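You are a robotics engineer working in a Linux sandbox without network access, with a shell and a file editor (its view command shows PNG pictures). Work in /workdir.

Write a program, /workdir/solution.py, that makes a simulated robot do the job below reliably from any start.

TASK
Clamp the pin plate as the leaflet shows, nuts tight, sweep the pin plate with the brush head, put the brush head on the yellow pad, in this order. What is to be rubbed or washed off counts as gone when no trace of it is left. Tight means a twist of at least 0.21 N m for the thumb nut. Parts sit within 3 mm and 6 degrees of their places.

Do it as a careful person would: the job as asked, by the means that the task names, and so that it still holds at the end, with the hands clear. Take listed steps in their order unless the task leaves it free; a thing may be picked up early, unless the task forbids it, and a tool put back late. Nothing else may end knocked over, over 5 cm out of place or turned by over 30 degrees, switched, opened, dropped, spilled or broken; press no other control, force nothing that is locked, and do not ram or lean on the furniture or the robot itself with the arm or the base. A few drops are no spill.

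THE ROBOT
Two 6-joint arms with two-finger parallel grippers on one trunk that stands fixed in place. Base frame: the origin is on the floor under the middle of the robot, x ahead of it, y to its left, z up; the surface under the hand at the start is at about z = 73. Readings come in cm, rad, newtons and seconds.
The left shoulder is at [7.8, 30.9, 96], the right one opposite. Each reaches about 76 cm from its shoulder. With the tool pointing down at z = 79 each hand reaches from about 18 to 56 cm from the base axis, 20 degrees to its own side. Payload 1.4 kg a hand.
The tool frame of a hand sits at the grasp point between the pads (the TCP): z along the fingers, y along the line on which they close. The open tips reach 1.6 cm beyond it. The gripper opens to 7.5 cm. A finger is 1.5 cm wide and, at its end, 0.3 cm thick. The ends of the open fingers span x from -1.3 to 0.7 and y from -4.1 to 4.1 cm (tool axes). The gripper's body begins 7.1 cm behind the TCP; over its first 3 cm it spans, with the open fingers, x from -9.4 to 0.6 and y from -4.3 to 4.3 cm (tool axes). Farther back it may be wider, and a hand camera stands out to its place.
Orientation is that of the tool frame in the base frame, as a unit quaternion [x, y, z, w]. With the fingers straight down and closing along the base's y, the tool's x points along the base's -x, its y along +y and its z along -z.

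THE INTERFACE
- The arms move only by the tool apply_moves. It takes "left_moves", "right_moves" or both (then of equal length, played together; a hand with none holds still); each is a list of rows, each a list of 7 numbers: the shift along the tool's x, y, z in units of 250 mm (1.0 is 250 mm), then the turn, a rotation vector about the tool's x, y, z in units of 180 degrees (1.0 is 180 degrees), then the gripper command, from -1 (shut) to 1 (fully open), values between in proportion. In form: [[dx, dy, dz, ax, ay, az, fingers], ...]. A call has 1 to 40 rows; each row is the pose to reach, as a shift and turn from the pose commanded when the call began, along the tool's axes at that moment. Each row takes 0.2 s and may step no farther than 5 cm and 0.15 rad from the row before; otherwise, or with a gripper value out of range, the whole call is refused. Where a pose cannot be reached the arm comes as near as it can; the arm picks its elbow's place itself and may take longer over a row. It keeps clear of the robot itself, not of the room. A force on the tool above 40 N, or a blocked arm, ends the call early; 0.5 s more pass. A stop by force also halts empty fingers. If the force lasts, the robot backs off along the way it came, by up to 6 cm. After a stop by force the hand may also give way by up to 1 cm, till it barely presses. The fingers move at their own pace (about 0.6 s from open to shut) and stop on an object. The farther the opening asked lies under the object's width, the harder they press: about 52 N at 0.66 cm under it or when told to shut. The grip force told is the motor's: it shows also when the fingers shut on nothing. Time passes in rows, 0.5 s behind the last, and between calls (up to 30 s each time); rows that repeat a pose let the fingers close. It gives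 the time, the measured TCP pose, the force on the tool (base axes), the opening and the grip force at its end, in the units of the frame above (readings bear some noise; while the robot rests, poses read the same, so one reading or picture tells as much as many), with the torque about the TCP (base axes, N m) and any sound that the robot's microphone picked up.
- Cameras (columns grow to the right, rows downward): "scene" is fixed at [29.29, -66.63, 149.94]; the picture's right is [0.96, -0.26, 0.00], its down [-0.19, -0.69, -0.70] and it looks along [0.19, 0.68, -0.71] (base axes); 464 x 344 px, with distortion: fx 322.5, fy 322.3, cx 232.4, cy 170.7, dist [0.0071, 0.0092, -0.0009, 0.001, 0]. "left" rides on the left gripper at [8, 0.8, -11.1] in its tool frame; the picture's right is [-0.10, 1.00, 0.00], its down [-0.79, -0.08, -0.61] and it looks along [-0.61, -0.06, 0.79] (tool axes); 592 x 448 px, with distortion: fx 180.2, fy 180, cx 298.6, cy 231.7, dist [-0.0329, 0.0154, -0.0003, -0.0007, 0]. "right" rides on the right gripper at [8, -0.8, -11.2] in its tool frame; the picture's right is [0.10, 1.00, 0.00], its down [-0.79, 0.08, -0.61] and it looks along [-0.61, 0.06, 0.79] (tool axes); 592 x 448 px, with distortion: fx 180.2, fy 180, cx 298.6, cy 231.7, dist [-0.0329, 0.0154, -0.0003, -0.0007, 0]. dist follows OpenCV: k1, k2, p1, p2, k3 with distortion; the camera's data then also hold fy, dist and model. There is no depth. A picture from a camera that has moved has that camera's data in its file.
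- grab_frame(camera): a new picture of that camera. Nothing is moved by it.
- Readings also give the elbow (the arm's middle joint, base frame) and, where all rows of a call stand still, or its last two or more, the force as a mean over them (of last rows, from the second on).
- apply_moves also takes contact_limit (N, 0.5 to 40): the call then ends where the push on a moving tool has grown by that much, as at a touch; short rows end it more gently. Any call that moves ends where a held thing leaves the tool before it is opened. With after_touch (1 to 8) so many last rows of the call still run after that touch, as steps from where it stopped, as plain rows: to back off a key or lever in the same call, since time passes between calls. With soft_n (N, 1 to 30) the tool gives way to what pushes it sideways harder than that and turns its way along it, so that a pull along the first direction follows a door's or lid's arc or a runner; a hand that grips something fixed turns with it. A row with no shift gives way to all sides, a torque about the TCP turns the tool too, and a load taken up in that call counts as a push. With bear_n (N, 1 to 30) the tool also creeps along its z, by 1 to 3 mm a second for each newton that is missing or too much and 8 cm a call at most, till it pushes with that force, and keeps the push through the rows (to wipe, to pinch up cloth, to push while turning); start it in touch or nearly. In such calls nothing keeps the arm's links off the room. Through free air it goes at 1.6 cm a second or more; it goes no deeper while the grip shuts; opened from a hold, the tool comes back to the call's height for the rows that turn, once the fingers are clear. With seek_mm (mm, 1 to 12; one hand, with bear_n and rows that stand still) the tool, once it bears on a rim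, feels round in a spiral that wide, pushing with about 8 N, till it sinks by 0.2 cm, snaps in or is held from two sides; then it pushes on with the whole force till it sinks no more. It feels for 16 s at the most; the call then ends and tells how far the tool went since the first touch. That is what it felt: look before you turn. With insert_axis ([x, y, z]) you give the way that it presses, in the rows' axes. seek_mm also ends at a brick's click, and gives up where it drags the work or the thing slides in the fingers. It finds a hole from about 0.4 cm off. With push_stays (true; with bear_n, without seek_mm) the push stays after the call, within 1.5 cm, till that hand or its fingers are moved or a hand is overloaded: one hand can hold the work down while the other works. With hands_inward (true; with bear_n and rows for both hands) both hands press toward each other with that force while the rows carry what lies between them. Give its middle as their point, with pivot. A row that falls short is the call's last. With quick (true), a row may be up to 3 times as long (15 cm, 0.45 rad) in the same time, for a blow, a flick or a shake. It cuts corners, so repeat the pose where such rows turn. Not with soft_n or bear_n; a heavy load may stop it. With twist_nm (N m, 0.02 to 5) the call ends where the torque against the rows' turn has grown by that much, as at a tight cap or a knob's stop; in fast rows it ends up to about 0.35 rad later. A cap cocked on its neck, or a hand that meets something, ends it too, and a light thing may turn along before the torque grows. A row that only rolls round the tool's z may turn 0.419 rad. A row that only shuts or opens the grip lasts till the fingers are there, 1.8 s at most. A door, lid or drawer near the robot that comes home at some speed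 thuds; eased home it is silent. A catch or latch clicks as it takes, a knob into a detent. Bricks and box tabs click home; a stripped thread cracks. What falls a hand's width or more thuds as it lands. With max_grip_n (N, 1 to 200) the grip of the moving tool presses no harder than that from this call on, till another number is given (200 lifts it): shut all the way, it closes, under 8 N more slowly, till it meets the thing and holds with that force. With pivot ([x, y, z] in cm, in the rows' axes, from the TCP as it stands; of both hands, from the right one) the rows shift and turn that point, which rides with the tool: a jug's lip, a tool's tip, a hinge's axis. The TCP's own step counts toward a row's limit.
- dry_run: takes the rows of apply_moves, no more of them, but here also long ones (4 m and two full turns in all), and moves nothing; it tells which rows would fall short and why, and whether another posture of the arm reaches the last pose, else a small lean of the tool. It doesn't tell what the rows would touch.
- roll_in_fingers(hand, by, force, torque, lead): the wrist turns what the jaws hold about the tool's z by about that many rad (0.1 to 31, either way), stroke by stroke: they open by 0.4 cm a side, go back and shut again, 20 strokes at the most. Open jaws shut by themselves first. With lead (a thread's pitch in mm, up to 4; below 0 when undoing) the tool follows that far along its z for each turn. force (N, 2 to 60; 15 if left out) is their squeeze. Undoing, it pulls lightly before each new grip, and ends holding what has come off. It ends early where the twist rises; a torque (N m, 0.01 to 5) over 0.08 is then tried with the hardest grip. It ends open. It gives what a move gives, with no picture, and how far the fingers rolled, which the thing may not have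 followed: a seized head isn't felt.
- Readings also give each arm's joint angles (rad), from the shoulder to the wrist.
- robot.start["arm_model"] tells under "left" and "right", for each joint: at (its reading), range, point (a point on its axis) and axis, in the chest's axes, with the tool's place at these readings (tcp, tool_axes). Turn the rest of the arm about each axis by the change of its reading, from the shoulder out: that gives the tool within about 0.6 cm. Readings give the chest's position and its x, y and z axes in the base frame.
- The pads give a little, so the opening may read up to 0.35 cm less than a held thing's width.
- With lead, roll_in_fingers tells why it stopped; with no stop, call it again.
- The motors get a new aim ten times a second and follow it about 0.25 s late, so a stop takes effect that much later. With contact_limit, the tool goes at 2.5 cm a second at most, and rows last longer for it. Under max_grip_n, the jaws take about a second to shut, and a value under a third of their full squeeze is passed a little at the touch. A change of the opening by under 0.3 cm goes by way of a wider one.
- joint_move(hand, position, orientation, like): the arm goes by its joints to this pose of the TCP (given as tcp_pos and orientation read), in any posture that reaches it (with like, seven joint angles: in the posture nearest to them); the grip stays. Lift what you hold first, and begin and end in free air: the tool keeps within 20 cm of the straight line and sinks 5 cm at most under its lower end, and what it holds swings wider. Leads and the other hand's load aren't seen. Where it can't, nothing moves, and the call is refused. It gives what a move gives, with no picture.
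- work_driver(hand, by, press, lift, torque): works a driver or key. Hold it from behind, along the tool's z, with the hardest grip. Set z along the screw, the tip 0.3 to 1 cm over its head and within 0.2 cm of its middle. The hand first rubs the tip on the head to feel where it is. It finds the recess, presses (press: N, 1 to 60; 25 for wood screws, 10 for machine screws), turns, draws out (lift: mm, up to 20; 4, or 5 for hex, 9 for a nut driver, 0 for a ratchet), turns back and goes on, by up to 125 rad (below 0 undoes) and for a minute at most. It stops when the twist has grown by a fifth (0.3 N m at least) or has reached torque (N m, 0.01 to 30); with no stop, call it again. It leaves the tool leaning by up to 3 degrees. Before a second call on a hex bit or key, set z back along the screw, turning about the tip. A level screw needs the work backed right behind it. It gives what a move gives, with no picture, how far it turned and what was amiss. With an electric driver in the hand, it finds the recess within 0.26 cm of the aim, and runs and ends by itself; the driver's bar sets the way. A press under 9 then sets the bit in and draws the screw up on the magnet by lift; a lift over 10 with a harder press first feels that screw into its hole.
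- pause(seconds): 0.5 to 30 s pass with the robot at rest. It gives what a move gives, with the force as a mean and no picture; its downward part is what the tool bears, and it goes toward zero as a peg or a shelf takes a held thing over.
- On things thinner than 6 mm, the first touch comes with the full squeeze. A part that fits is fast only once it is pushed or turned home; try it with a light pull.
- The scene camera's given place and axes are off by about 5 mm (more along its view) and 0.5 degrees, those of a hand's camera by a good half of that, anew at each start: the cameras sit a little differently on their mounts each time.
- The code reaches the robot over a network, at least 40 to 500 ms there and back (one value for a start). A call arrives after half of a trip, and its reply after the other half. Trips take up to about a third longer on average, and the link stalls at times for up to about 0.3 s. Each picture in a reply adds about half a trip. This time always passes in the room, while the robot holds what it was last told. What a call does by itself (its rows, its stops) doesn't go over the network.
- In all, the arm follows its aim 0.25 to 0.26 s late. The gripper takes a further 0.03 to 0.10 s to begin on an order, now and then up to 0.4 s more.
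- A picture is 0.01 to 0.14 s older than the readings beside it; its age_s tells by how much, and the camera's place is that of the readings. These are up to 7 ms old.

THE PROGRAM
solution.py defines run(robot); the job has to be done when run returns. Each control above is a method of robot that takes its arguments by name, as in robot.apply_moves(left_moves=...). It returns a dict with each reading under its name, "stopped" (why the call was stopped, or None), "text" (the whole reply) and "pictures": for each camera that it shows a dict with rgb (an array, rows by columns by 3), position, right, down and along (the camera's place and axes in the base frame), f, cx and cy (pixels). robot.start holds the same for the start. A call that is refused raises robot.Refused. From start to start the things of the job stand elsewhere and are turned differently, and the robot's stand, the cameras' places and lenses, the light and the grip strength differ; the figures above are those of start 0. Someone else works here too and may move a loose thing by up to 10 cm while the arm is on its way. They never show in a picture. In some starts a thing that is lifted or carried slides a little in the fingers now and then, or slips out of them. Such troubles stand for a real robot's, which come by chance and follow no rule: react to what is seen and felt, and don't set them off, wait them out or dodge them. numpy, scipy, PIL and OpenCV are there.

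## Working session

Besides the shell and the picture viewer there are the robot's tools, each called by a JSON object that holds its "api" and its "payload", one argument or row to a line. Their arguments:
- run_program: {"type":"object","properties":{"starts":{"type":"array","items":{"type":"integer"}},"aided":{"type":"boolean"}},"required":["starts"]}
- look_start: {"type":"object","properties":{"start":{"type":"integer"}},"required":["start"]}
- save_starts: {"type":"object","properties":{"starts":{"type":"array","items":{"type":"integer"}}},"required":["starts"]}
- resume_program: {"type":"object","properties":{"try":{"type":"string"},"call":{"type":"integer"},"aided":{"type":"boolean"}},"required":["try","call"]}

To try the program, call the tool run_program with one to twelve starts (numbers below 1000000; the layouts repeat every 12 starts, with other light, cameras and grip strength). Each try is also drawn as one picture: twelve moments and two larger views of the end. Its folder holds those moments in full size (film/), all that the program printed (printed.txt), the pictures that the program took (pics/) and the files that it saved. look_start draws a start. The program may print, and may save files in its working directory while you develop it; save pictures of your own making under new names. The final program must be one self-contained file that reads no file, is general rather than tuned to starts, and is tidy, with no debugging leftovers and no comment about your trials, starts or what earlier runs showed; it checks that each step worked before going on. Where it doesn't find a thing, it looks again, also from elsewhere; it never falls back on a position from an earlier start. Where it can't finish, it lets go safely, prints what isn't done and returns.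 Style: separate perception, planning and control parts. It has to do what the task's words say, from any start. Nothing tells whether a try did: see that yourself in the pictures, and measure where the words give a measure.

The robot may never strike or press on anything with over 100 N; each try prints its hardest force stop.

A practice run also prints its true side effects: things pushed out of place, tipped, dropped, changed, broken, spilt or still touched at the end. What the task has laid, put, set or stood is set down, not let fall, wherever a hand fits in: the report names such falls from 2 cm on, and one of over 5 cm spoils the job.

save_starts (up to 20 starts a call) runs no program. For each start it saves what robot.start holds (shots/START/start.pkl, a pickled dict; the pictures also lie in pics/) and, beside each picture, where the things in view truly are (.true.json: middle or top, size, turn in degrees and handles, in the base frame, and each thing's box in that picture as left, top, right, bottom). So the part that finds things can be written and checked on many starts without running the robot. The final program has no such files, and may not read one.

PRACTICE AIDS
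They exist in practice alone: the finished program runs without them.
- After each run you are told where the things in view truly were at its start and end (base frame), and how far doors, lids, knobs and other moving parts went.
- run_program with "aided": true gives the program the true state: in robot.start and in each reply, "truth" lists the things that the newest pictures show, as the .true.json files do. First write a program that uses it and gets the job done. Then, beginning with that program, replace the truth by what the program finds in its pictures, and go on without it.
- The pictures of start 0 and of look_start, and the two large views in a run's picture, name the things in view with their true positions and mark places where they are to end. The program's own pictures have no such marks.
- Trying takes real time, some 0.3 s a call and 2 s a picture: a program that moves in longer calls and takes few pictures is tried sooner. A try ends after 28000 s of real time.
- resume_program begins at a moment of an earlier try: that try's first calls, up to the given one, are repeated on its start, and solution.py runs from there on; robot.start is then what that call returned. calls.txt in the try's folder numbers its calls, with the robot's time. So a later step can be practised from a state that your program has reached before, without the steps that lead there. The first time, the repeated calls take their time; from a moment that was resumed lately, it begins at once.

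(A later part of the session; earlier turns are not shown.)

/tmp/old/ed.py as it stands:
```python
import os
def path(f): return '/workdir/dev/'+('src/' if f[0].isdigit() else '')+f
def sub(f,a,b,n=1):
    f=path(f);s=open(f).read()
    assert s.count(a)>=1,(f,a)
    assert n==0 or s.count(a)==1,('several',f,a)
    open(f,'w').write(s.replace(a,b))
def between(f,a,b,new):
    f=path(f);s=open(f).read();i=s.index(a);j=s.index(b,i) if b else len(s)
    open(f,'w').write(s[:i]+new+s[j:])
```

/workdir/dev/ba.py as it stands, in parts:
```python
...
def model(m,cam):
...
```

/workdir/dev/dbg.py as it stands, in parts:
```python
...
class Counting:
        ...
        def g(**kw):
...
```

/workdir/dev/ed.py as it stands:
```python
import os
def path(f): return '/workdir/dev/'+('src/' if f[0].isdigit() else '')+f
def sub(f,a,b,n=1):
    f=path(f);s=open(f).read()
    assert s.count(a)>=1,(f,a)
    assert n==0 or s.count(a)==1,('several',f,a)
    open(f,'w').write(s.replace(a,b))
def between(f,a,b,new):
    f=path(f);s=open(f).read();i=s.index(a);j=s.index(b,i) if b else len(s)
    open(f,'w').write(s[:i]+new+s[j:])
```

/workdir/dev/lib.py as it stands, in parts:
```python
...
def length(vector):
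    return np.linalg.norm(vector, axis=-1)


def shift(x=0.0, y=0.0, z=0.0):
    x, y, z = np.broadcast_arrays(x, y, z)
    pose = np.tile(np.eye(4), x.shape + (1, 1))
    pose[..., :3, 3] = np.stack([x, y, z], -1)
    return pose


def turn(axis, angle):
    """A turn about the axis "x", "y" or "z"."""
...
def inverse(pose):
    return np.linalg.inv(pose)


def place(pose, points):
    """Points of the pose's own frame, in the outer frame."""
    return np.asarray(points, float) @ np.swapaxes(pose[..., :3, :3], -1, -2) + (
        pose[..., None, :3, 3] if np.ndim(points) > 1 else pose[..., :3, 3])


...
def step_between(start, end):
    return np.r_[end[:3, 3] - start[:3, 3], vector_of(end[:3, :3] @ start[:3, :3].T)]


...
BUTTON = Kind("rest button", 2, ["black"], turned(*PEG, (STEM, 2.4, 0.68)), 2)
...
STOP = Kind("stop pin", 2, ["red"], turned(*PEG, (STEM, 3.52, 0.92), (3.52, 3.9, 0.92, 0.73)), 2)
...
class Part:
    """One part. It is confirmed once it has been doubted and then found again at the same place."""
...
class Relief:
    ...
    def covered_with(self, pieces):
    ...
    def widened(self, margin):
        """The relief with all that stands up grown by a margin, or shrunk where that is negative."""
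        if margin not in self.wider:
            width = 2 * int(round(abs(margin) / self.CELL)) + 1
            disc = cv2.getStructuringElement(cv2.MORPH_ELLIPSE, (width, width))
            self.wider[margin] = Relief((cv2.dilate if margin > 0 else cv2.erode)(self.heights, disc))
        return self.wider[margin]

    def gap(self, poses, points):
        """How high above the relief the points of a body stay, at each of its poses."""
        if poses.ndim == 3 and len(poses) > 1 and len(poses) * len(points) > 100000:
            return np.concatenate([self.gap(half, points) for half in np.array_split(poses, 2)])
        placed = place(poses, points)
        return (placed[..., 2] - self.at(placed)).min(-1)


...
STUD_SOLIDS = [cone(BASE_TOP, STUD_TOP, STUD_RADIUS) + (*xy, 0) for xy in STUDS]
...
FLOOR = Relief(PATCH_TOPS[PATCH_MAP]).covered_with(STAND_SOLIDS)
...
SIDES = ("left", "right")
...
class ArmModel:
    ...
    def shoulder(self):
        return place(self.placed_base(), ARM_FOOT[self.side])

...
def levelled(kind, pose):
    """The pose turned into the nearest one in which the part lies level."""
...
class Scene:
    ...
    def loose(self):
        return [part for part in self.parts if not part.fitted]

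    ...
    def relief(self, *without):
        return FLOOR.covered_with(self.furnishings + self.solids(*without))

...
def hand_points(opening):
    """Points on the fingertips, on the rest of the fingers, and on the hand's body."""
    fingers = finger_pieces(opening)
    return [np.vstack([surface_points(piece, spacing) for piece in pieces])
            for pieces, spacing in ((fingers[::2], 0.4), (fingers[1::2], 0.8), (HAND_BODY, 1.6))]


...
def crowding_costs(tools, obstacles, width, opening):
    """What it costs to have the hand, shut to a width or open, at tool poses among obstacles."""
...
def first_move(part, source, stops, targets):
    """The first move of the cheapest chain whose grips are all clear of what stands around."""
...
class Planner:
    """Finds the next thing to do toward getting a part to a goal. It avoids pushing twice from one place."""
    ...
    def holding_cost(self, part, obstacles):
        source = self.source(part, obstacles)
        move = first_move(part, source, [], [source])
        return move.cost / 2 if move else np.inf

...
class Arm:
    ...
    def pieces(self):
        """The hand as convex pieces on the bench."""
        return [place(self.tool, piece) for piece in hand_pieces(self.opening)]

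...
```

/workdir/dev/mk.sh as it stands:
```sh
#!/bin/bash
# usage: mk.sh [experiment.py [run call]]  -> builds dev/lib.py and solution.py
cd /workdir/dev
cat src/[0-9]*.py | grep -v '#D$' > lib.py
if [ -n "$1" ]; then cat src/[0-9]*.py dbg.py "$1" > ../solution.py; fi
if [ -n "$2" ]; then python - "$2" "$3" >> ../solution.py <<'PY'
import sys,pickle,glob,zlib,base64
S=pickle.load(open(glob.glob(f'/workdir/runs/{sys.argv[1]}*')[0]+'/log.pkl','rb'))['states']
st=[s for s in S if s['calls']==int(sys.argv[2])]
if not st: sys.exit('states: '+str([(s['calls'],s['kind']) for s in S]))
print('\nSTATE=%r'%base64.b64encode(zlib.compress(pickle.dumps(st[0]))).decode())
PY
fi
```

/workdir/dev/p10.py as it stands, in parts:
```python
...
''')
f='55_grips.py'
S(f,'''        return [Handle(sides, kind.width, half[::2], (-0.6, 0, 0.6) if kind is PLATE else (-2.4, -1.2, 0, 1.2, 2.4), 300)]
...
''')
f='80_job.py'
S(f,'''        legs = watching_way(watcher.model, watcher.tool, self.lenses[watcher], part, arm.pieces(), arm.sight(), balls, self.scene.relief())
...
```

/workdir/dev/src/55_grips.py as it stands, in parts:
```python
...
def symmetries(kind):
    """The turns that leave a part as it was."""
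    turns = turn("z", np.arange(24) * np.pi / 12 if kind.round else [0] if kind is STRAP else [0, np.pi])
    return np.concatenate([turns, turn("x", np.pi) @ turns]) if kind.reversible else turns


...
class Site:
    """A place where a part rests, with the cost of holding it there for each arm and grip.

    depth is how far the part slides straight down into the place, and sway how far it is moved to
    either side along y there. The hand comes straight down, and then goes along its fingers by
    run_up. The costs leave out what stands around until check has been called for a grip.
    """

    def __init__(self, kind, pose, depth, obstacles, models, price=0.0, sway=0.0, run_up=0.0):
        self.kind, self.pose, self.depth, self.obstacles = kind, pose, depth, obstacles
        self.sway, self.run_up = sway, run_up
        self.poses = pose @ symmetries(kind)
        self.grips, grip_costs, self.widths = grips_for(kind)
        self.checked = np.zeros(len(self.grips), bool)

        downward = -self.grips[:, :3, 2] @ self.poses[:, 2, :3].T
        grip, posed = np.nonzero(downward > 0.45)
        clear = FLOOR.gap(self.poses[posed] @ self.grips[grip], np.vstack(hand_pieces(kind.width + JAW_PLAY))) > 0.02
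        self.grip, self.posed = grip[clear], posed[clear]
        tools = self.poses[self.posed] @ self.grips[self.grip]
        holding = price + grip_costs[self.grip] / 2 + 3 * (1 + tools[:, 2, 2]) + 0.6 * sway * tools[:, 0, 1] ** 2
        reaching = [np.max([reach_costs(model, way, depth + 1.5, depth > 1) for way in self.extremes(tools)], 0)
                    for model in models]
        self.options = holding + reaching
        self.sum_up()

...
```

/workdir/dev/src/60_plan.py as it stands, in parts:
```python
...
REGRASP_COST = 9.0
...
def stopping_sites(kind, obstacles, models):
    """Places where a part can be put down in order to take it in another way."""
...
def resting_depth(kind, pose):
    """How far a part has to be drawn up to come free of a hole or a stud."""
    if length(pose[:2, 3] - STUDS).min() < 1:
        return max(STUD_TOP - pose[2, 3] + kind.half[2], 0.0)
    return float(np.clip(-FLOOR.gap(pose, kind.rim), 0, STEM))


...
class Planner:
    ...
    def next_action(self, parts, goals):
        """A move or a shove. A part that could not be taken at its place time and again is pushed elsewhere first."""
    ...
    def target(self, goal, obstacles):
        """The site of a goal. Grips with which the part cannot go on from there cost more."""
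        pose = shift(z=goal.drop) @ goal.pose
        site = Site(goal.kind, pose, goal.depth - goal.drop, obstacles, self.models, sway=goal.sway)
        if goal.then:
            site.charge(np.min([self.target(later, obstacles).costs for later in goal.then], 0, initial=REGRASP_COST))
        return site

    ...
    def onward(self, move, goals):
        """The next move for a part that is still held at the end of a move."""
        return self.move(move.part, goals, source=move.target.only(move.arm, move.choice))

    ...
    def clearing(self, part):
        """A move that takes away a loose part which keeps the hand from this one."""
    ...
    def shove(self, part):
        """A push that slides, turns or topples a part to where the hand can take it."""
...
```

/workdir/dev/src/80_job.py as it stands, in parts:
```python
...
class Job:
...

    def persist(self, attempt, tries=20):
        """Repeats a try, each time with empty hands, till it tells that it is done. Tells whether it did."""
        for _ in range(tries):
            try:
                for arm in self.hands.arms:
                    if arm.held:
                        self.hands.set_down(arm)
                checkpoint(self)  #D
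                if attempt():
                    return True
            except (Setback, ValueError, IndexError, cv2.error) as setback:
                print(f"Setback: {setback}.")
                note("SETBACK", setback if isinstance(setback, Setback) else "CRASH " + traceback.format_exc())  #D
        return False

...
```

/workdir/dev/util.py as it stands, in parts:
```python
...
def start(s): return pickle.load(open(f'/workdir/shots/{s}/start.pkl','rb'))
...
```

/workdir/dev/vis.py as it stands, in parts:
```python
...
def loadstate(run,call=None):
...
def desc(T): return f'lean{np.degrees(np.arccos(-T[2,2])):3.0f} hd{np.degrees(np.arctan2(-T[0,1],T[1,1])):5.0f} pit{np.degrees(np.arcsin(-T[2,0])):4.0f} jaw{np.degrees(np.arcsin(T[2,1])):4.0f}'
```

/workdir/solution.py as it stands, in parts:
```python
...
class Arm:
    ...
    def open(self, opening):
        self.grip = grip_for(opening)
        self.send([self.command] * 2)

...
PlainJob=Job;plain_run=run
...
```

View /workdir/pics/a.png

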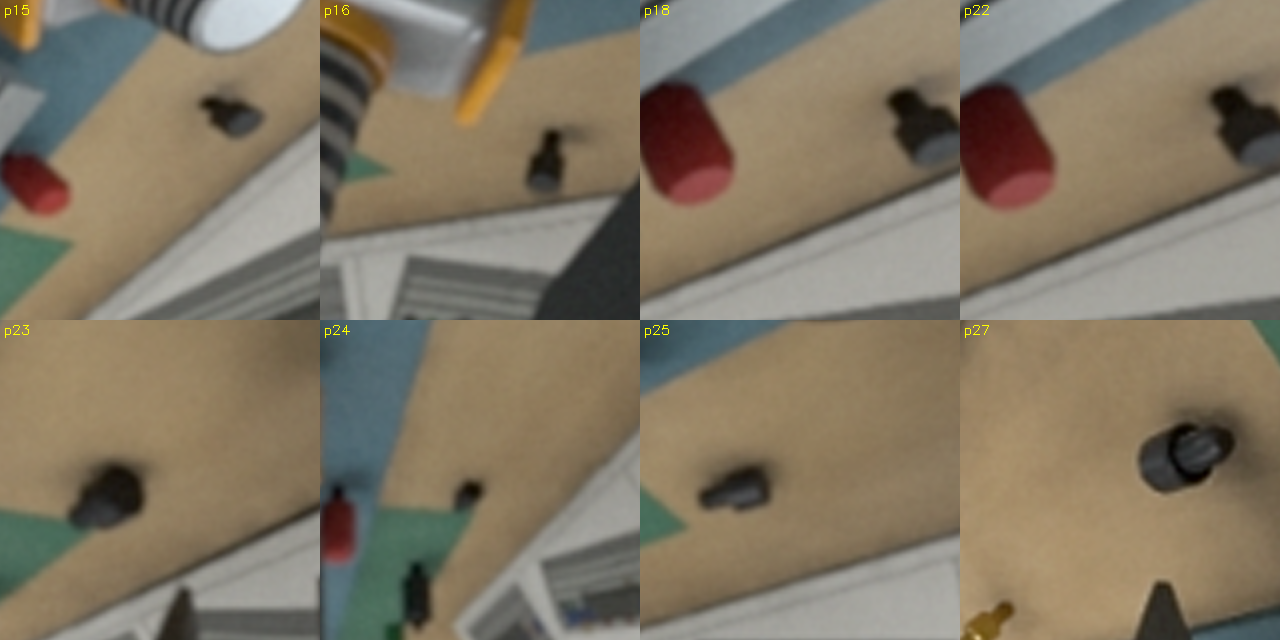

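```bash
cd /workdir/dev; export OMP_NUM_THREADS=1; sed -n '33,$p' vis.py; cat > t2.py <<'EOF'
from vis import *
import time,lib
r=loadstate('035_start116',92);sc,M=r[0],r[1]
part=[p for p in sc.loose() if p.kind is BUTTON][0];print(part.pose[:3,3],part.pose[:3,2],sc.furnishings[0][:4])
PL=Planner(sc,M);obs=sc.relief(part)
for p in sc.loose():
    if p.pose[0,3]>8 and abs(p.pose[1,3])<32: print(p.kind.name,p.pose[:3,3])
for x in (15,16,17,18,19):
  for y in (6,10,14):
    row=[]
    for h in range(0,360,30):
        pose=shift(x,y,.68)@turn('z',np.radians(h))@turn('y',np.pi/2)
        c=PL.holding_cost(Part(BUTTON,pose),obs);row.append('  . ' if not np.isfinite(c) else f'{c:4.0f}')
    print(x,y,''.join(row))
EOF
python t2.py
```

```text
    steps=leaflet_steps()
    for g in sum(steps,[]): g.part=next((p for p in sc.parts if p.fitted and p.kind is g.kind and length((p.pose-g.pose)[:2,3])<.5),None)
    return sc,ms,steps
def desc(T): return f'lean{np.degrees(np.arccos(-T[2,2])):3.0f} hd{np.degrees(np.arctan2(-T[0,1],T[1,1])):5.0f} pit{np.degrees(np.arcsin(-T[2,0])):4.0f} jaw{np.degrees(np.arcsin(T[2,1])):4.0f}'
[17.93 10.4   0.68] [0.08 1.   0.  ] [[ 23.2  -15.35   0.  ]
 [ 24.7   27.62   0.  ]
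 [ 41.49 -15.99   0.  ]
 [ 42.99  26.98   0.  ]]
pin plate [  9.19 -26.81   1.73]
stop pin [11.16 11.32  2.75]
buffer sleeve [ 18.25 -16.89   1.3 ]
heel post [17.36 -1.19  2.5 ]
heel post [ 17.84 -27.93   2.5 ]
locating pin [16.81 29.65  1.8 ]
rest button [17.93 10.4   0.68]
15 6   .    6  .   .   .   .   .   .   .   .   .   . 
15 10   .   .   .   .   .   .   .   .   .   .   .   . 
15 14   .   .   .   .   .   .   .   .   .   .   .   . 
16 6   .    7  .   .    4  .   .    6  12  .    4  . 
16 10   .   .   .   .   .   .   .   .   .   .   .   . 
16 14   .    7  .   .    6  .   .    7  .   .   .   . 
17 6   .   11  .   .    8  .   .    6  .   .    8  . 
17 10   .   .   .   .   .   .   .   .   .   .   .   . 
17 14   .   .   .   .    6  .   .   .   .   .   .   . 
18 6   .   .   .   .   .   .   .    9  .   .   .   . 
18 10   .   .   .   .   .   .   .   .   .   .   .   . 
18 14   .    9  .   .    6  .   .    9  .   .   .   . 
19 6   .   .   .   .   .   .   .   .   .   .   .   . 
19 10   .   .   .   .   .   .   .   .   .   .   .   . 
19 14   .   .   .   .    8  .   .   .   .   .   .   . 
```

```bash
cd /workdir/dev; export OMP_NUM_THREADS=1; cat > p11.py <<'EOF'
from ed import *
S=sub
f='55_grips.py'
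S(f,'''    either side along y there. The hand comes straight down, and then goes along its fingers by
    run_up. The costs leave out what stands around until check has been called for a grip.
''','''    either side along y there. The hand comes straight down, and then goes along its fingers by
    run_up. It may be turned from a true grip by any of the skews, about the vertical.
    The costs leave out what stands around until check has been called for a grip.
''')
S(f,'''price=0.0, sway=0.0, run_up=0.0):''','''price=0.0, sway=0.0, run_up=0.0, skews=(0.0,)):''')
S(f,'''        self.poses = pose @ symmetries(kind)
''','''        handle = shift(*place(pose, kind.pieces[kind.handle].mean(0)))
        skewed = handle @ turn("z", skews) @ inverse(handle) @ pose
        self.poses = (skewed[:, None] @ symmetries(kind)).reshape(-1, 4, 4)
        prices = np.repeat(price + 10 * np.abs(skews), len(symmetries(kind)))
''')
S(f,'''        holding = price + grip_costs[self.grip] / 2 + 3 * (1 + tools[:, 2, 2]) + 0.6 * sway * tools[:, 0, 1] ** 2
''','''        holding = (prices[self.posed] + grip_costs[self.grip] / 2 + 3 * (1 + tools[:, 2, 2])
                   + 0.6 * sway * tools[:, 0, 1] ** 2)
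''')
EOF
python p11.py; ./mk.sh e0.py; cat > t2.py <<'EOF'
from vis import *
import time,lib,sys
sc,M,_=loadstate('035_start116',92)
part=[p for p in sc.loose() if p.kind is BUTTON][0]
stop=[p for p in sc.loose() if p.kind is STOP and p.pose[0,3]>8][0]
PL=Planner(sc,M);obs=sc.relief(part,stop) if sys.argv[1]=='1' else sc.relief(part)
for x in (15,17,18,19,20):
  for y in (10,):
   for sk in ((0,),np.radians([-30,-20,-10,0,10,20,30])):
    row=[];t=time.time()
    for h in range(0,360,20):
        pose=shift(x,y,.68)@turn('z',np.radians(h))@turn('y',np.pi/2)
        s=Site(BUTTON,pose,0,obs,M,skews=sk);m=first_move(part,s,[],[s])
        row.append('  . ' if not m else f'{m.cost/2:3.0f}'+'lr'[m.arm])
    print(x,y,''.join(row),f'{time.time()-t:.0f}s',flush=True)
EOF
python t2.py 0 > /tmp/a0 & python t2.py 1 > /tmp/a1; wait; cat /tmp/a0; echo; cat /tmp/a1
```

```text
15 10   .   .   .   .   .   .   .   .   .   .   .   .   .   .   .   .   .   .  1s
15 10   .   .   .   .   .   .   .   .   .   .   .   .   .   .   .   .   .   .  7s
17 10   .   .   .   .   .   .   .   .   .   .   .   .   .   .   .   .   .   .  1s
17 10   .   .   .   .   .   .   .   .   .   .   .   .   .   .   .   .   .   .  7s
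18 10   .   .   .   .   .   .   .   .   .   .   .   .   .   .   .   .   .   .  1s
18 10   .   .   .   .   .   .   .   .   .   .   .   .   .   .   .   .   .   .  7s
19 10   .   .   .   .   .   .   .   .   .   .   .   .   .   .   .   .   .   .  1s
19 10   .   .   .   .   .   .   .   .   .   .   .   .   .   .   .   .   .   .  7s
20 10   .   .   .   .   .   .   .   .   .   .   .   .   .   .   .   .   .   .  1s
20 10   .   .   .   .   .   .   .   .   .   .   .   .   .   .   .   .   .   .  7s

15 10   .   .   .   .   .   .   .   .   .   .   .   .   .   .   .   .   .   .  1s
15 10   .   .   .   .   .   .   .   .   .   .   .   .   .   .   .   .   .   .  8s
17 10   .   .   .   .   .   .   .   .   .   .   .   .   .   .   .   .   .   .  1s
17 10   .   .   .   .   .   .   .   .   .   .   .   .   .   .   .   .   .   .  8s
18 10   .   .   .   .   .   .   .   .   .   .   .   .   .   .   .   .   .   .  1s
18 10   .   .   .   .   .   .   .   .   .   .   .   .   .   .   .   .   .   .  8s
19 10   .   .   .   .   .   .   .   .   .   .   .   .   .   .   .   .   .   .  1s
19 10   .   .   .   .   .   .   .   .   .   .   .   .   .   .   .   .   .   .  8s
20 10   .   .   .   .   .   .   .   .   .   .   .   .   .   .   .   .   .   .  1s
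20 10   .   .   .   .   .   .   .   .   .   .   .   .   .   .   .   .   .   .  7s
```

```bash
cd /workdir/dev; export OMP_NUM_THREADS=1; cat > t3.py <<'EOF'
from vis import *
import time,lib,sys
sc,M,_=loadstate('035_start116',92)
part=[p for p in sc.loose() if p.kind is BUTTON][0]
print([m.shoulder() for m in M])
for p in sc.parts:
    if length(p.pose[:2,3]-(10,12))<20: print(p.kind.name,p.pose[:3,3])
names=['body','tips','shanks']
for xy in((17,10),(18,14),(18,6),(15,10)):
  for h in (-25,65):
    pose=shift(*xy,.68)@turn('z',np.radians(h))@turn('y',np.pi/2)
    s=Site(BUTTON,pose,0,sc.relief(part),M,skews=np.radians([-20,0,20]))
    tools=s.poses[s.posed]@s.grips[s.grip]
    for a in (0,1):
        ok=np.isfinite(s.options[a]);T=tools[ok]
        if not len(T): print(xy,h,a,'none');continue
        lean=np.degrees(np.arccos(-T[:,2,2]));tips,sh,body=hand_points(2.46)
        out=[]
        for nm,ob in(('all',sc.relief(part)),('fixed',FLOOR.covered_with(STUD_SOLIDS+sc.furnishings))):
            out+=[nm,'body %.1f'%ob.widened(1.0).gap(T,body).max(),'b0 %.1f'%ob.gap(T,body).max(),'ok',np.isfinite(crowding_costs(T,ob,1.36,2.46)).sum()]
        print(xy,h,a,ok.sum(),f'lean {lean.min():.0f}-{lean.max():.0f}',*out)
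EOF
python t3.py
```

```text
[array([-41.3 ,  38.01,  23.41]), array([-40.42, -21.69,  23.14])]
brush head [ 5.9  20.4   5.34]
stop pin [11.16 11.32  2.75]
heel post [17.36 -1.19  2.5 ]
locating pin [16.81 29.65  1.8 ]
rest button [1.5  5.8  3.75]
rest button [17.93 10.4   0.68]
(17, 10) -25 0 15 lean 40-45 all body -6.8 b0 -6.5 ok 0 fixed body 2.2 b0 2.2 ok 15
(17, 10) -25 1 none
(17, 10) 65 0 10 lean 40-45 all body -6.7 b0 -6.7 ok 0 fixed body 2.3 b0 2.3 ok 10
(17, 10) 65 1 none
(18, 14) -25 0 40 lean 40-45 all body -6.8 b0 -3.8 ok 0 fixed body 2.2 b0 2.2 ok 39
(18, 14) -25 1 none
(18, 14) 65 0 23 lean 35-45 all body -5.6 b0 0.3 ok 0 fixed body 3.3 b0 3.4 ok 18
(18, 14) 65 1 none
(18, 6) -25 0 none
(18, 6) -25 1 none
(18, 6) 65 0 none
(18, 6) 65 1 none
(15, 10) -25 0 36 lean 35-45 all body -1.4 b0 0.3 ok 0 fixed body 3.5 b0 3.5 ok 26
(15, 10) -25 1 none
(15, 10) 65 0 25 lean 35-45 all body -1.2 b0 0.6 ok 0 fixed body 3.2 b0 3.6 ok 5
(15, 10) 65 1 none
```

```bash
cd /workdir/dev; export OMP_NUM_THREADS=1; cat > p12.py <<'EOF'
from ed import *
S=sub
S('55_grips.py','''        self.sway, self.run_up = sway, run_up
''','''        self.sway, self.run_up, self.askew = sway, run_up, any(skews)
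''')
f='60_plan.py'
S(f,'''SWEEP_REACH = 5.0
''','''SKEWS = np.radians((-26, -13, 13, 26))
SWEEP_REACH = 5.0
''')
between(f,'    def source(self, part, obstacles):','    def target(','''    def source(self, part, obstacles):
        """The site at which a part lies.

        Where no plain grip is free, a part that leans is taken from aslant, and one that can roll is taken askew.
        """
        kind, pose = part.kind, part.pose
        site = functools.partial(Site, kind, pose, resting_depth(kind, pose), obstacles, self.models)
        plain, leaning = site(), length(step_between(levelled(kind, pose), pose)[3:]) > 0.2
        if not (leaning or can_roll(kind, pose)) or first_move(part, plain, [], [plain]):
            return plain
        return site(price=1.0, run_up=2 * kind.half[1] + 0.5) if leaning else site(skews=SKEWS)

''')
between(f,'    def move(self, part, goals','    def onward(','''    def move(self, part, goals, regrasp=True, source=None):
        """The first move toward one of the goals. A part that is taken askew is only laid down elsewhere."""
        obstacles = self.scene.relief(part)
        source = source or self.source(part, obstacles)
        targets = {self.target(goal, obstacles): goal for goal in goals}
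        stops = stopping_sites(part.kind, obstacles, self.models) if regrasp else []
        if source.askew:
            move = first_move(part, source, [], [stop for stop in stops if can_roll(part.kind, stop.pose)])
        else:
            move = first_move(part, source, stops, list(targets))
        if move:
            move.goal = targets.get(move.target)
            move.cost += 3 * REGRASP_COST * source.askew
        return move

''')
between(f,'    def clearing(self, part):','    def shove(','''    def clearing(self, part):
        """A move that takes away one of the fewest loose parts that keep the hand from this one."""
        def free_without(others):
            return np.isfinite(self.holding_cost(part, self.scene.relief(part, *others)))

        near = sorted(self.scene.loose(), key=lambda other: length(other.pose[:3, 3] - part.pose[:3, 3]))[1:7]
        if free_without([]) or not free_without(near):
            return None
        groups = [group for size in (1, 2, 3) for group in itertools.combinations(near, size)]
        for other in itertools.chain.from_iterable(filter(free_without, groups)):
            obstacles = self.scene.relief(other)
            sites = [site for site in stopping_sites(other.kind, obstacles, self.models)
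                     if length(site.pose[:3, 3] - part.pose[:3, 3]) > 20]
            move = first_move(other, self.source(other, obstacles), [], sites)
            if move:
                return move
        return None

''')
S(f,'''def lying_at(pose, kind):''','''def can_roll(kind, pose):
    return kind.round and abs(pose[2, 2]) < 0.7


def lying_at(pose, kind):''')
S(f,'''            cost = (min(2 * self.holding_cost(Part(kind, final), obstacles), 40 - 3 * room + 0.5 * final[0, 3])
''','''            far = min(length((final[:3, 3] - model.shoulder())[:2]) for model in self.models) - EASY_REACH
            cost = (min(2 * self.holding_cost(Part(kind, final), obstacles), 40 - 3 * room + 0.5 * final[0, 3])
                    + 3 * max(far, 0)
''')
S(f,'''HEADROOM = 2.0
''','''HEADROOM = 2.0
EASY_REACH = 62.0
''')
EOF
python p12.py; ./mk.sh e0.py; cat > t2.py <<'EOF'
from vis import *
import time,lib,sys
sc,M,steps=loadstate('035_start116',92)
part=[p for p in sc.loose() if p.kind is BUTTON][0]
PL=Planner(sc,M);obs=sc.relief(*sc.loose())
if sys.argv[1]=='0':
  for x,y in ((15,10),(17,10),(18,10),(19,10),(20,10),(17,6),(19,6),(20,15),(21,20)):
    row=[];t=time.time()
    for h in range(0,360,20):
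        pose=shift(x,y,.68)@turn('z',np.radians(h))@turn('y',np.pi/2)
        c=PL.holding_cost(Part(BUTTON,pose),obs)
        row.append('  . ' if not np.isfinite(c) else f'{c:4.0f}')
    print(x,y,''.join(row),f'{time.time()-t:.0f}s',flush=True)
else:
  for _ in range(6):
    t=time.time();m=PL.next_action([part],[g for g in steps[0] if not g.part])
    if m is None: print('none');break
    if isinstance(m,Shove): print('SHOVE',SIDES[m.arm],round(m.cost,1),m.part.pose[:3,3],m.end[:3,3],desc(m.tools[0]),f'{time.time()-t:.1f}s');m.part.pose=m.end;continue
    print(f'{m.part.kind.name:14s}{SIDES[m.arm]:6s}{m.cost:5.1f}',m.part.pose[:3,3].round(1),desc(m.start@m.grip),f'w{m.width:.1f} ->',m.end[:3,3].round(1),desc(m.end@m.grip),'' if m.goal else 'STOP',f'{time.time()-t:.1f}s',flush=True)
    m.part.pose=m.target.pose
    if m.goal: break
EOF
python t2.py 0 > /tmp/a0 & python t2.py 1 > /tmp/a1; wait; cat /tmp/a0; echo; cat /tmp/a1
```

```text
15 10   11  .   11  .    9  .   12   9   7  .   .   .   .    8  11   6   6   7 5s
17 10   .    6   4   6  .   11   6   5   9  12   6   4   6  .   11   8   6  11 4s
18 10   .    8   4   6  .   11   9   6  11  .    8   4   6  .   13   9   6  11 5s
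19 10   .   10   8   6  .   15   9   6  11  .    8   8   7  .   .   12   7  .  5s
20 10   .   .   .   14  .   .   12   7  13  .   16  12  .   .   .   .   .   .  5s
17 6   15  .   13  14  .   12   8  10  15  11   6   7  11  .    9   8  13  .  4s
19 6   .   .   .   .   .   .   .   .   .   .   .   .   .   .   .   .   .   .  8s
20 15   11   8   5   4   6  13   9   6   5  10   8   5   4   6  .    9   6   6 4s
21 20    6   8   5   4   4   6   9   6   5   5   8   5   4   4   6   9   6   6 3s

SHOVE left 26.0 [17.93 10.4   0.68] [14.43  4.33  0.68] lean 35 hd   52 pit  17 jaw -30 35.9s
rest button   right  38.7 [14.4  4.3  0.7] lean 30 hd    8 pit  30 jaw   0 w2.4 -> [-4.5 -3.   4.5] lean  0 hd   30 pit   0 jaw   0 STOP 11.1s
rest button   right  11.8 [-4.5 -3.   4.5] lean 35 hd  120 pit -35 jaw   0 w1.4 -> [-1.5 -5.8  3.7] lean 55 hd   30 pit  55 jaw   0  0.3s
```

```bash
cd /workdir/dev; python - <<'EOF'
from ed import *
sub('80_job.py','tries=20','tries=30')
EOF
cat > e1.py <<'EOF'
plain_steps=PlainJob.steps
PlainJob.steps=lambda self: plain_steps(self)[:1]
CTX['limit']=600
EOF
./mk.sh e1.py 035_start116 316; tail -c 300 ../solution.py | head -c 100
```

```text
4W7jXhvg/uweB+CO5N/n6fAOdPOJfBeQX6eOhvoe+Dfgj6BHh/wnsF9lvYh+D5hLqFPGGeB54117F4vu/b1+ij9f7l++ZFk/oOmO
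```

{"api": "resume_program", "payload": {
  "try": "035_start116",
  "call": 316,
  "aided": false
}}

```text
start 116: the program ran to its end; ended at 889 s after 1 calls; force stops 0; side effects: none; picture: runs/036_start116/film.png
truly, at the start (base frame, cm): locating pin middle [50.4, 23.5, 75.6], turned 93.0 degrees; locating pin middle [64.1, 21.7, 74.8], turned 158.0 degrees; rest button middle [56.7, 21.8, 75.0], turned 47.0 degrees; stop pin middle [58.5, 3.3, 75.7], turned 155.0 degrees; stop pin middle [46.7, 32.8, 75.7], turned -11.0 degrees; pin plate middle [56.5, -34.8, 74.7], turned -90.0 degrees; heel post middle [64.7, -9.1, 75.5], turned -46.0 degrees; buffer sleeve middle [49.0, -37.7, 75.1], turned -145.0 degrees; strap clamp middle [43.1, -30.4, 74.4], turned 90.0 degrees; thick washer middle [37.4, -29.0, 74.8], turned -90.0 degrees; heel post middle [65.2, -35.9, 75.5], turned 55.0 degrees; buffer sleeve middle [65.6, -24.9, 74.3], turned -111.0 degrees; strap clamp middle [43.1, -43.1, 74.4], turned -90.0 degrees; thick washer middle [37.4, -34.5, 74.8], turned -90.0 degrees; thumb nut middle [37.4, -40.0, 74.6], turned -90.0 degrees; thumb nut middle [55.2, -48.5, 74.6], turned 149.0 degrees
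truly, at the end (base frame, cm): locating pin middle [50.4, 23.5, 75.6], turned 93.0 degrees; locating pin middle [64.1, 21.7, 74.8], turned 158.0 degrees; rest button middle [66.9, 1.0, 73.7], turned -83.0 degrees; rest button middle [48.8, -2.2, 76.8], turned 13.0 degrees; stop pin middle [58.5, 3.3, 75.7], turned 155.0 degrees; stop pin middle [46.7, 32.8, 75.7], turned -11.0 degrees; pin plate middle [56.5, -34.8, 74.7], turned -90.0 degrees; heel post middle [64.7, -9.1, 75.5], turned -46.0 degrees; buffer sleeve middle [49.0, -37.7, 75.1], turned -145.0 degrees; strap clamp middle [43.1, -30.4, 74.4], turned 90.0 degrees; thick washer middle [37.4, -29.0, 74.8], turned -90.0 degrees; heel post middle [65.2, -35.9, 75.5], turned 55.0 degrees; buffer sleeve middle [65.6, -24.9, 74.3], turned -111.0 degrees; strap clamp middle [43.1, -43.1, 74.4], turned -90.0 degrees; thick washer middle [37.4, -34.5, 74.8], turned -90.0 degrees; thumb nut middle [37.4, -40.0, 74.6], turned -90.0 degrees
"solution.py", line 2833, in persist
    checkpoint(self)  #D
    ~~~~~~~~~~^^^^^^
  File "solution.py", line 2970, in checkpoint
    if time.time()-CTX['t0']>CTX.get('limit',5400): raise KeyboardInterrupt
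                                                    ^^^^^^^^^^^^^^^^^^^^^^^
KeyboardInterrupt
```

```bash
cd /workdir/dev; cat > e1.py <<'EOF'
plain_steps=PlainJob.steps
def few_steps(self):
    CTX['t0']=time.time();return plain_steps(self)[:1]
PlainJob.steps=few_steps
CTX['limit']=500
EOF
./mk.sh e1.py 035_start116 316; python -c "import ast;ast.parse(open('../solution.py').read())"
```

```text
(no output)
```

{"api": "resume_program", "payload": {
  "try": "035_start116",
  "call": 316,
  "aided": false
}}

```text
start 116: the program ran to its end; ended at 1093 s after 79 calls; force stops 0; side effects: none; picture: runs/037_start116/film.png
truly, at the start (base frame, cm): locating pin middle [50.4, 23.5, 75.6], turned 93.0 degrees; locating pin middle [64.1, 21.7, 74.8], turned 158.0 degrees; rest button middle [56.7, 21.8, 75.0], turned 47.0 degrees; stop pin middle [58.5, 3.3, 75.7], turned 155.0 degrees; stop pin middle [46.7, 32.8, 75.7], turned -11.0 degrees; pin plate middle [56.5, -34.8, 74.7], turned -90.0 degrees; heel post middle [64.7, -9.1, 75.5], turned -46.0 degrees; buffer sleeve middle [49.0, -37.7, 75.1], turned -145.0 degrees; strap clamp middle [43.1, -30.4, 74.4], turned 90.0 degrees; thick washer middle [37.4, -29.0, 74.8], turned -90.0 degrees; heel post middle [65.2, -35.9, 75.5], turned 55.0 degrees; buffer sleeve middle [65.6, -24.9, 74.3], turned -111.0 degrees; strap clamp middle [43.1, -43.1, 74.4], turned -90.0 degrees; thick washer middle [37.4, -34.5, 74.8], turned -90.0 degrees; thumb nut middle [37.4, -40.0, 74.6], turned -90.0 degrees; thumb nut middle [55.2, -48.5, 74.6], turned 149.0 degrees
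truly, at the end (base frame, cm): locating pin middle [50.4, 23.5, 75.6], turned 93.0 degrees; locating pin middle [64.1, 21.7, 74.8], turned 158.0 degrees; rest button middle [45.8, -13.8, 76.8], turned 106.0 degrees; rest button middle [48.8, -2.2, 76.8], turned 13.0 degrees; stop pin middle [58.5, 3.3, 75.7], turned 155.0 degrees; stop pin middle [46.7, 32.8, 75.7], turned -11.0 degrees; pin plate middle [56.5, -34.8, 74.7], turned -90.0 degrees; heel post middle [64.7, -9.1, 75.5], turned -46.0 degrees; buffer sleeve middle [49.0, -37.7, 75.1], turned -145.0 degrees; strap clamp middle [43.1, -30.4, 74.4], turned 90.0 degrees; thick washer middle [37.4, -29.0, 74.8], turned -90.0 degrees; heel post middle [65.2, -35.9, 75.5], turned 55.0 degrees; buffer sleeve middle [65.6, -24.9, 74.3], turned -111.0 degrees; strap clamp middle [43.1, -43.1, 74.4], turned -90.0 degrees; thick washer middle [37.4, -34.5, 74.8], turned -90.0 degrees; thumb nut middle [37.4, -40.0, 74.6], turned -90.0 degrees
Done: the plate is clamped and swept, and the brush head is on the pad.
```

```bash
cd /workdir/dev; grep -v settle /workdir/runs/037_start116/notes.txt | cut -c1-190 | grep -E '==|!|shut|SETBACK|lowered'; export OMP_NUM_THREADS=1; (timeout 200 python tplan.py 0 1 2 3 4 5 > /tmp/a0 2>&1 & timeout 200 python tplan.py 6 7 8 9 10 11 > /tmp/a1 2>&1; wait); cat /tmp/a0 /tmp/a1 | grep -E '==|SHOVE|NO PLAN|Error|Traceback' | cut -c1-150
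```

```text
 317 p-1  == t=0 real=36 SHOVE right rest button [19.48  8.88  0.68] [17.48 12.34  0.68] lean 35 hd  -85 pit   0 jaw  35
 327 p0   !shoved None mm [ 1.3 -2.1 -3.2] deg [-0.7 -0.8 -0.2]
 332 p1   !sought ['rest button'] [17.5 12.3  0.7] {}
 332 p1   == t=949 real=101 rest button left 45.7 [19.5 11.3  0.7] lean 45 hd  -39 pit  45 jaw  -0 -> [-15.  -12.    1.5] lean 45 hd  -60 pit  45 jaw   0 STOP
 342 p3   shut 1.26 1.36
 352 p6   lowered left 0.11 True [-0.6, 0.6, -0.4] mm [0.  0.4 1.1] deg [ 0.3  0.3 -0.4]
 356 p7   == t=1005 real=195 rest button right 22.9 [-15.  -12.1   1.5] lean  5 hd  -60 pit  -5 jaw   0 -> [ -6.  -12.    4.5] lean  5 hd  -60 pit  -5 jaw   0 STOP
 367 p9   shut 1.26 1.36
 373 p10  lowered left 0.05 True [-0.8, -0.5, 0.8] mm [-0.7  1.2  0.5] deg [-0.  -0.4 -0.1]
 377 p11  == t=1060 real=264 rest button right 10.7 [ -6.  -11.8   4.5] lean 35 hd  -59 pit -35 jaw   0 -> [-1.5 -5.8  3.7] lean 55 hd   30 pit  55 jaw   0 
 385 p13  shut 1.26 1.36
 391 p14  lowered left 0.07 True [-3.3, -2.0, 4.0] mm [0.9 0.1 0.7] deg [ 0.  -0.3 -0.1]
 395 p15  == END t=1092 real=320
== L 0 strokes [[32, 0], [0, 32]]
SHOVE strap clamp right 7.8 [ 19.06 -24.47   0.6 ] [ 17.63 -23.05   0.6 ] lean 25 hd  -86 pit   0 jaw  25 6.6s
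== L 1 strokes [[32, 0], [0, 32]]
SHOVE strap clamp right 7.7 [ 19.37 -27.42   0.6 ] [ 18.39 -26.72   0.6 ] lean 25 hd  -89 pit   0 jaw  25 7.0s
== L 2 strokes [[32, 0], [0, 32]]
== L 6 strokes [[32, 0], [0, 32]]
== L 7 strokes [[32, 0], [0, 32]]
SHOVE strap clamp right 6.6 [ 14.05 -13.17   0.93] [ 15.48 -13.93   1.4 ] lean 35 hd   83 pit  30 jaw -17 9.4s
```

```bash
cd /workdir/dev; ./mk.sh; cp -r src src_bak13; cp lib.py ../solution.py; cp lib.py final_a.py; cd ..; python -c "import solution; print(solution.run)"; rm -rf __pycache__; awk 'length>120' solution.py | wc -l; grep -nE 'note\(|CTX|#D|open\(.*["'"'"']|pickle|truth' solution.py; wc -l solution.py
```

```text
<function run at 0x7fa9303f2660>
0
2878 solution.py
```

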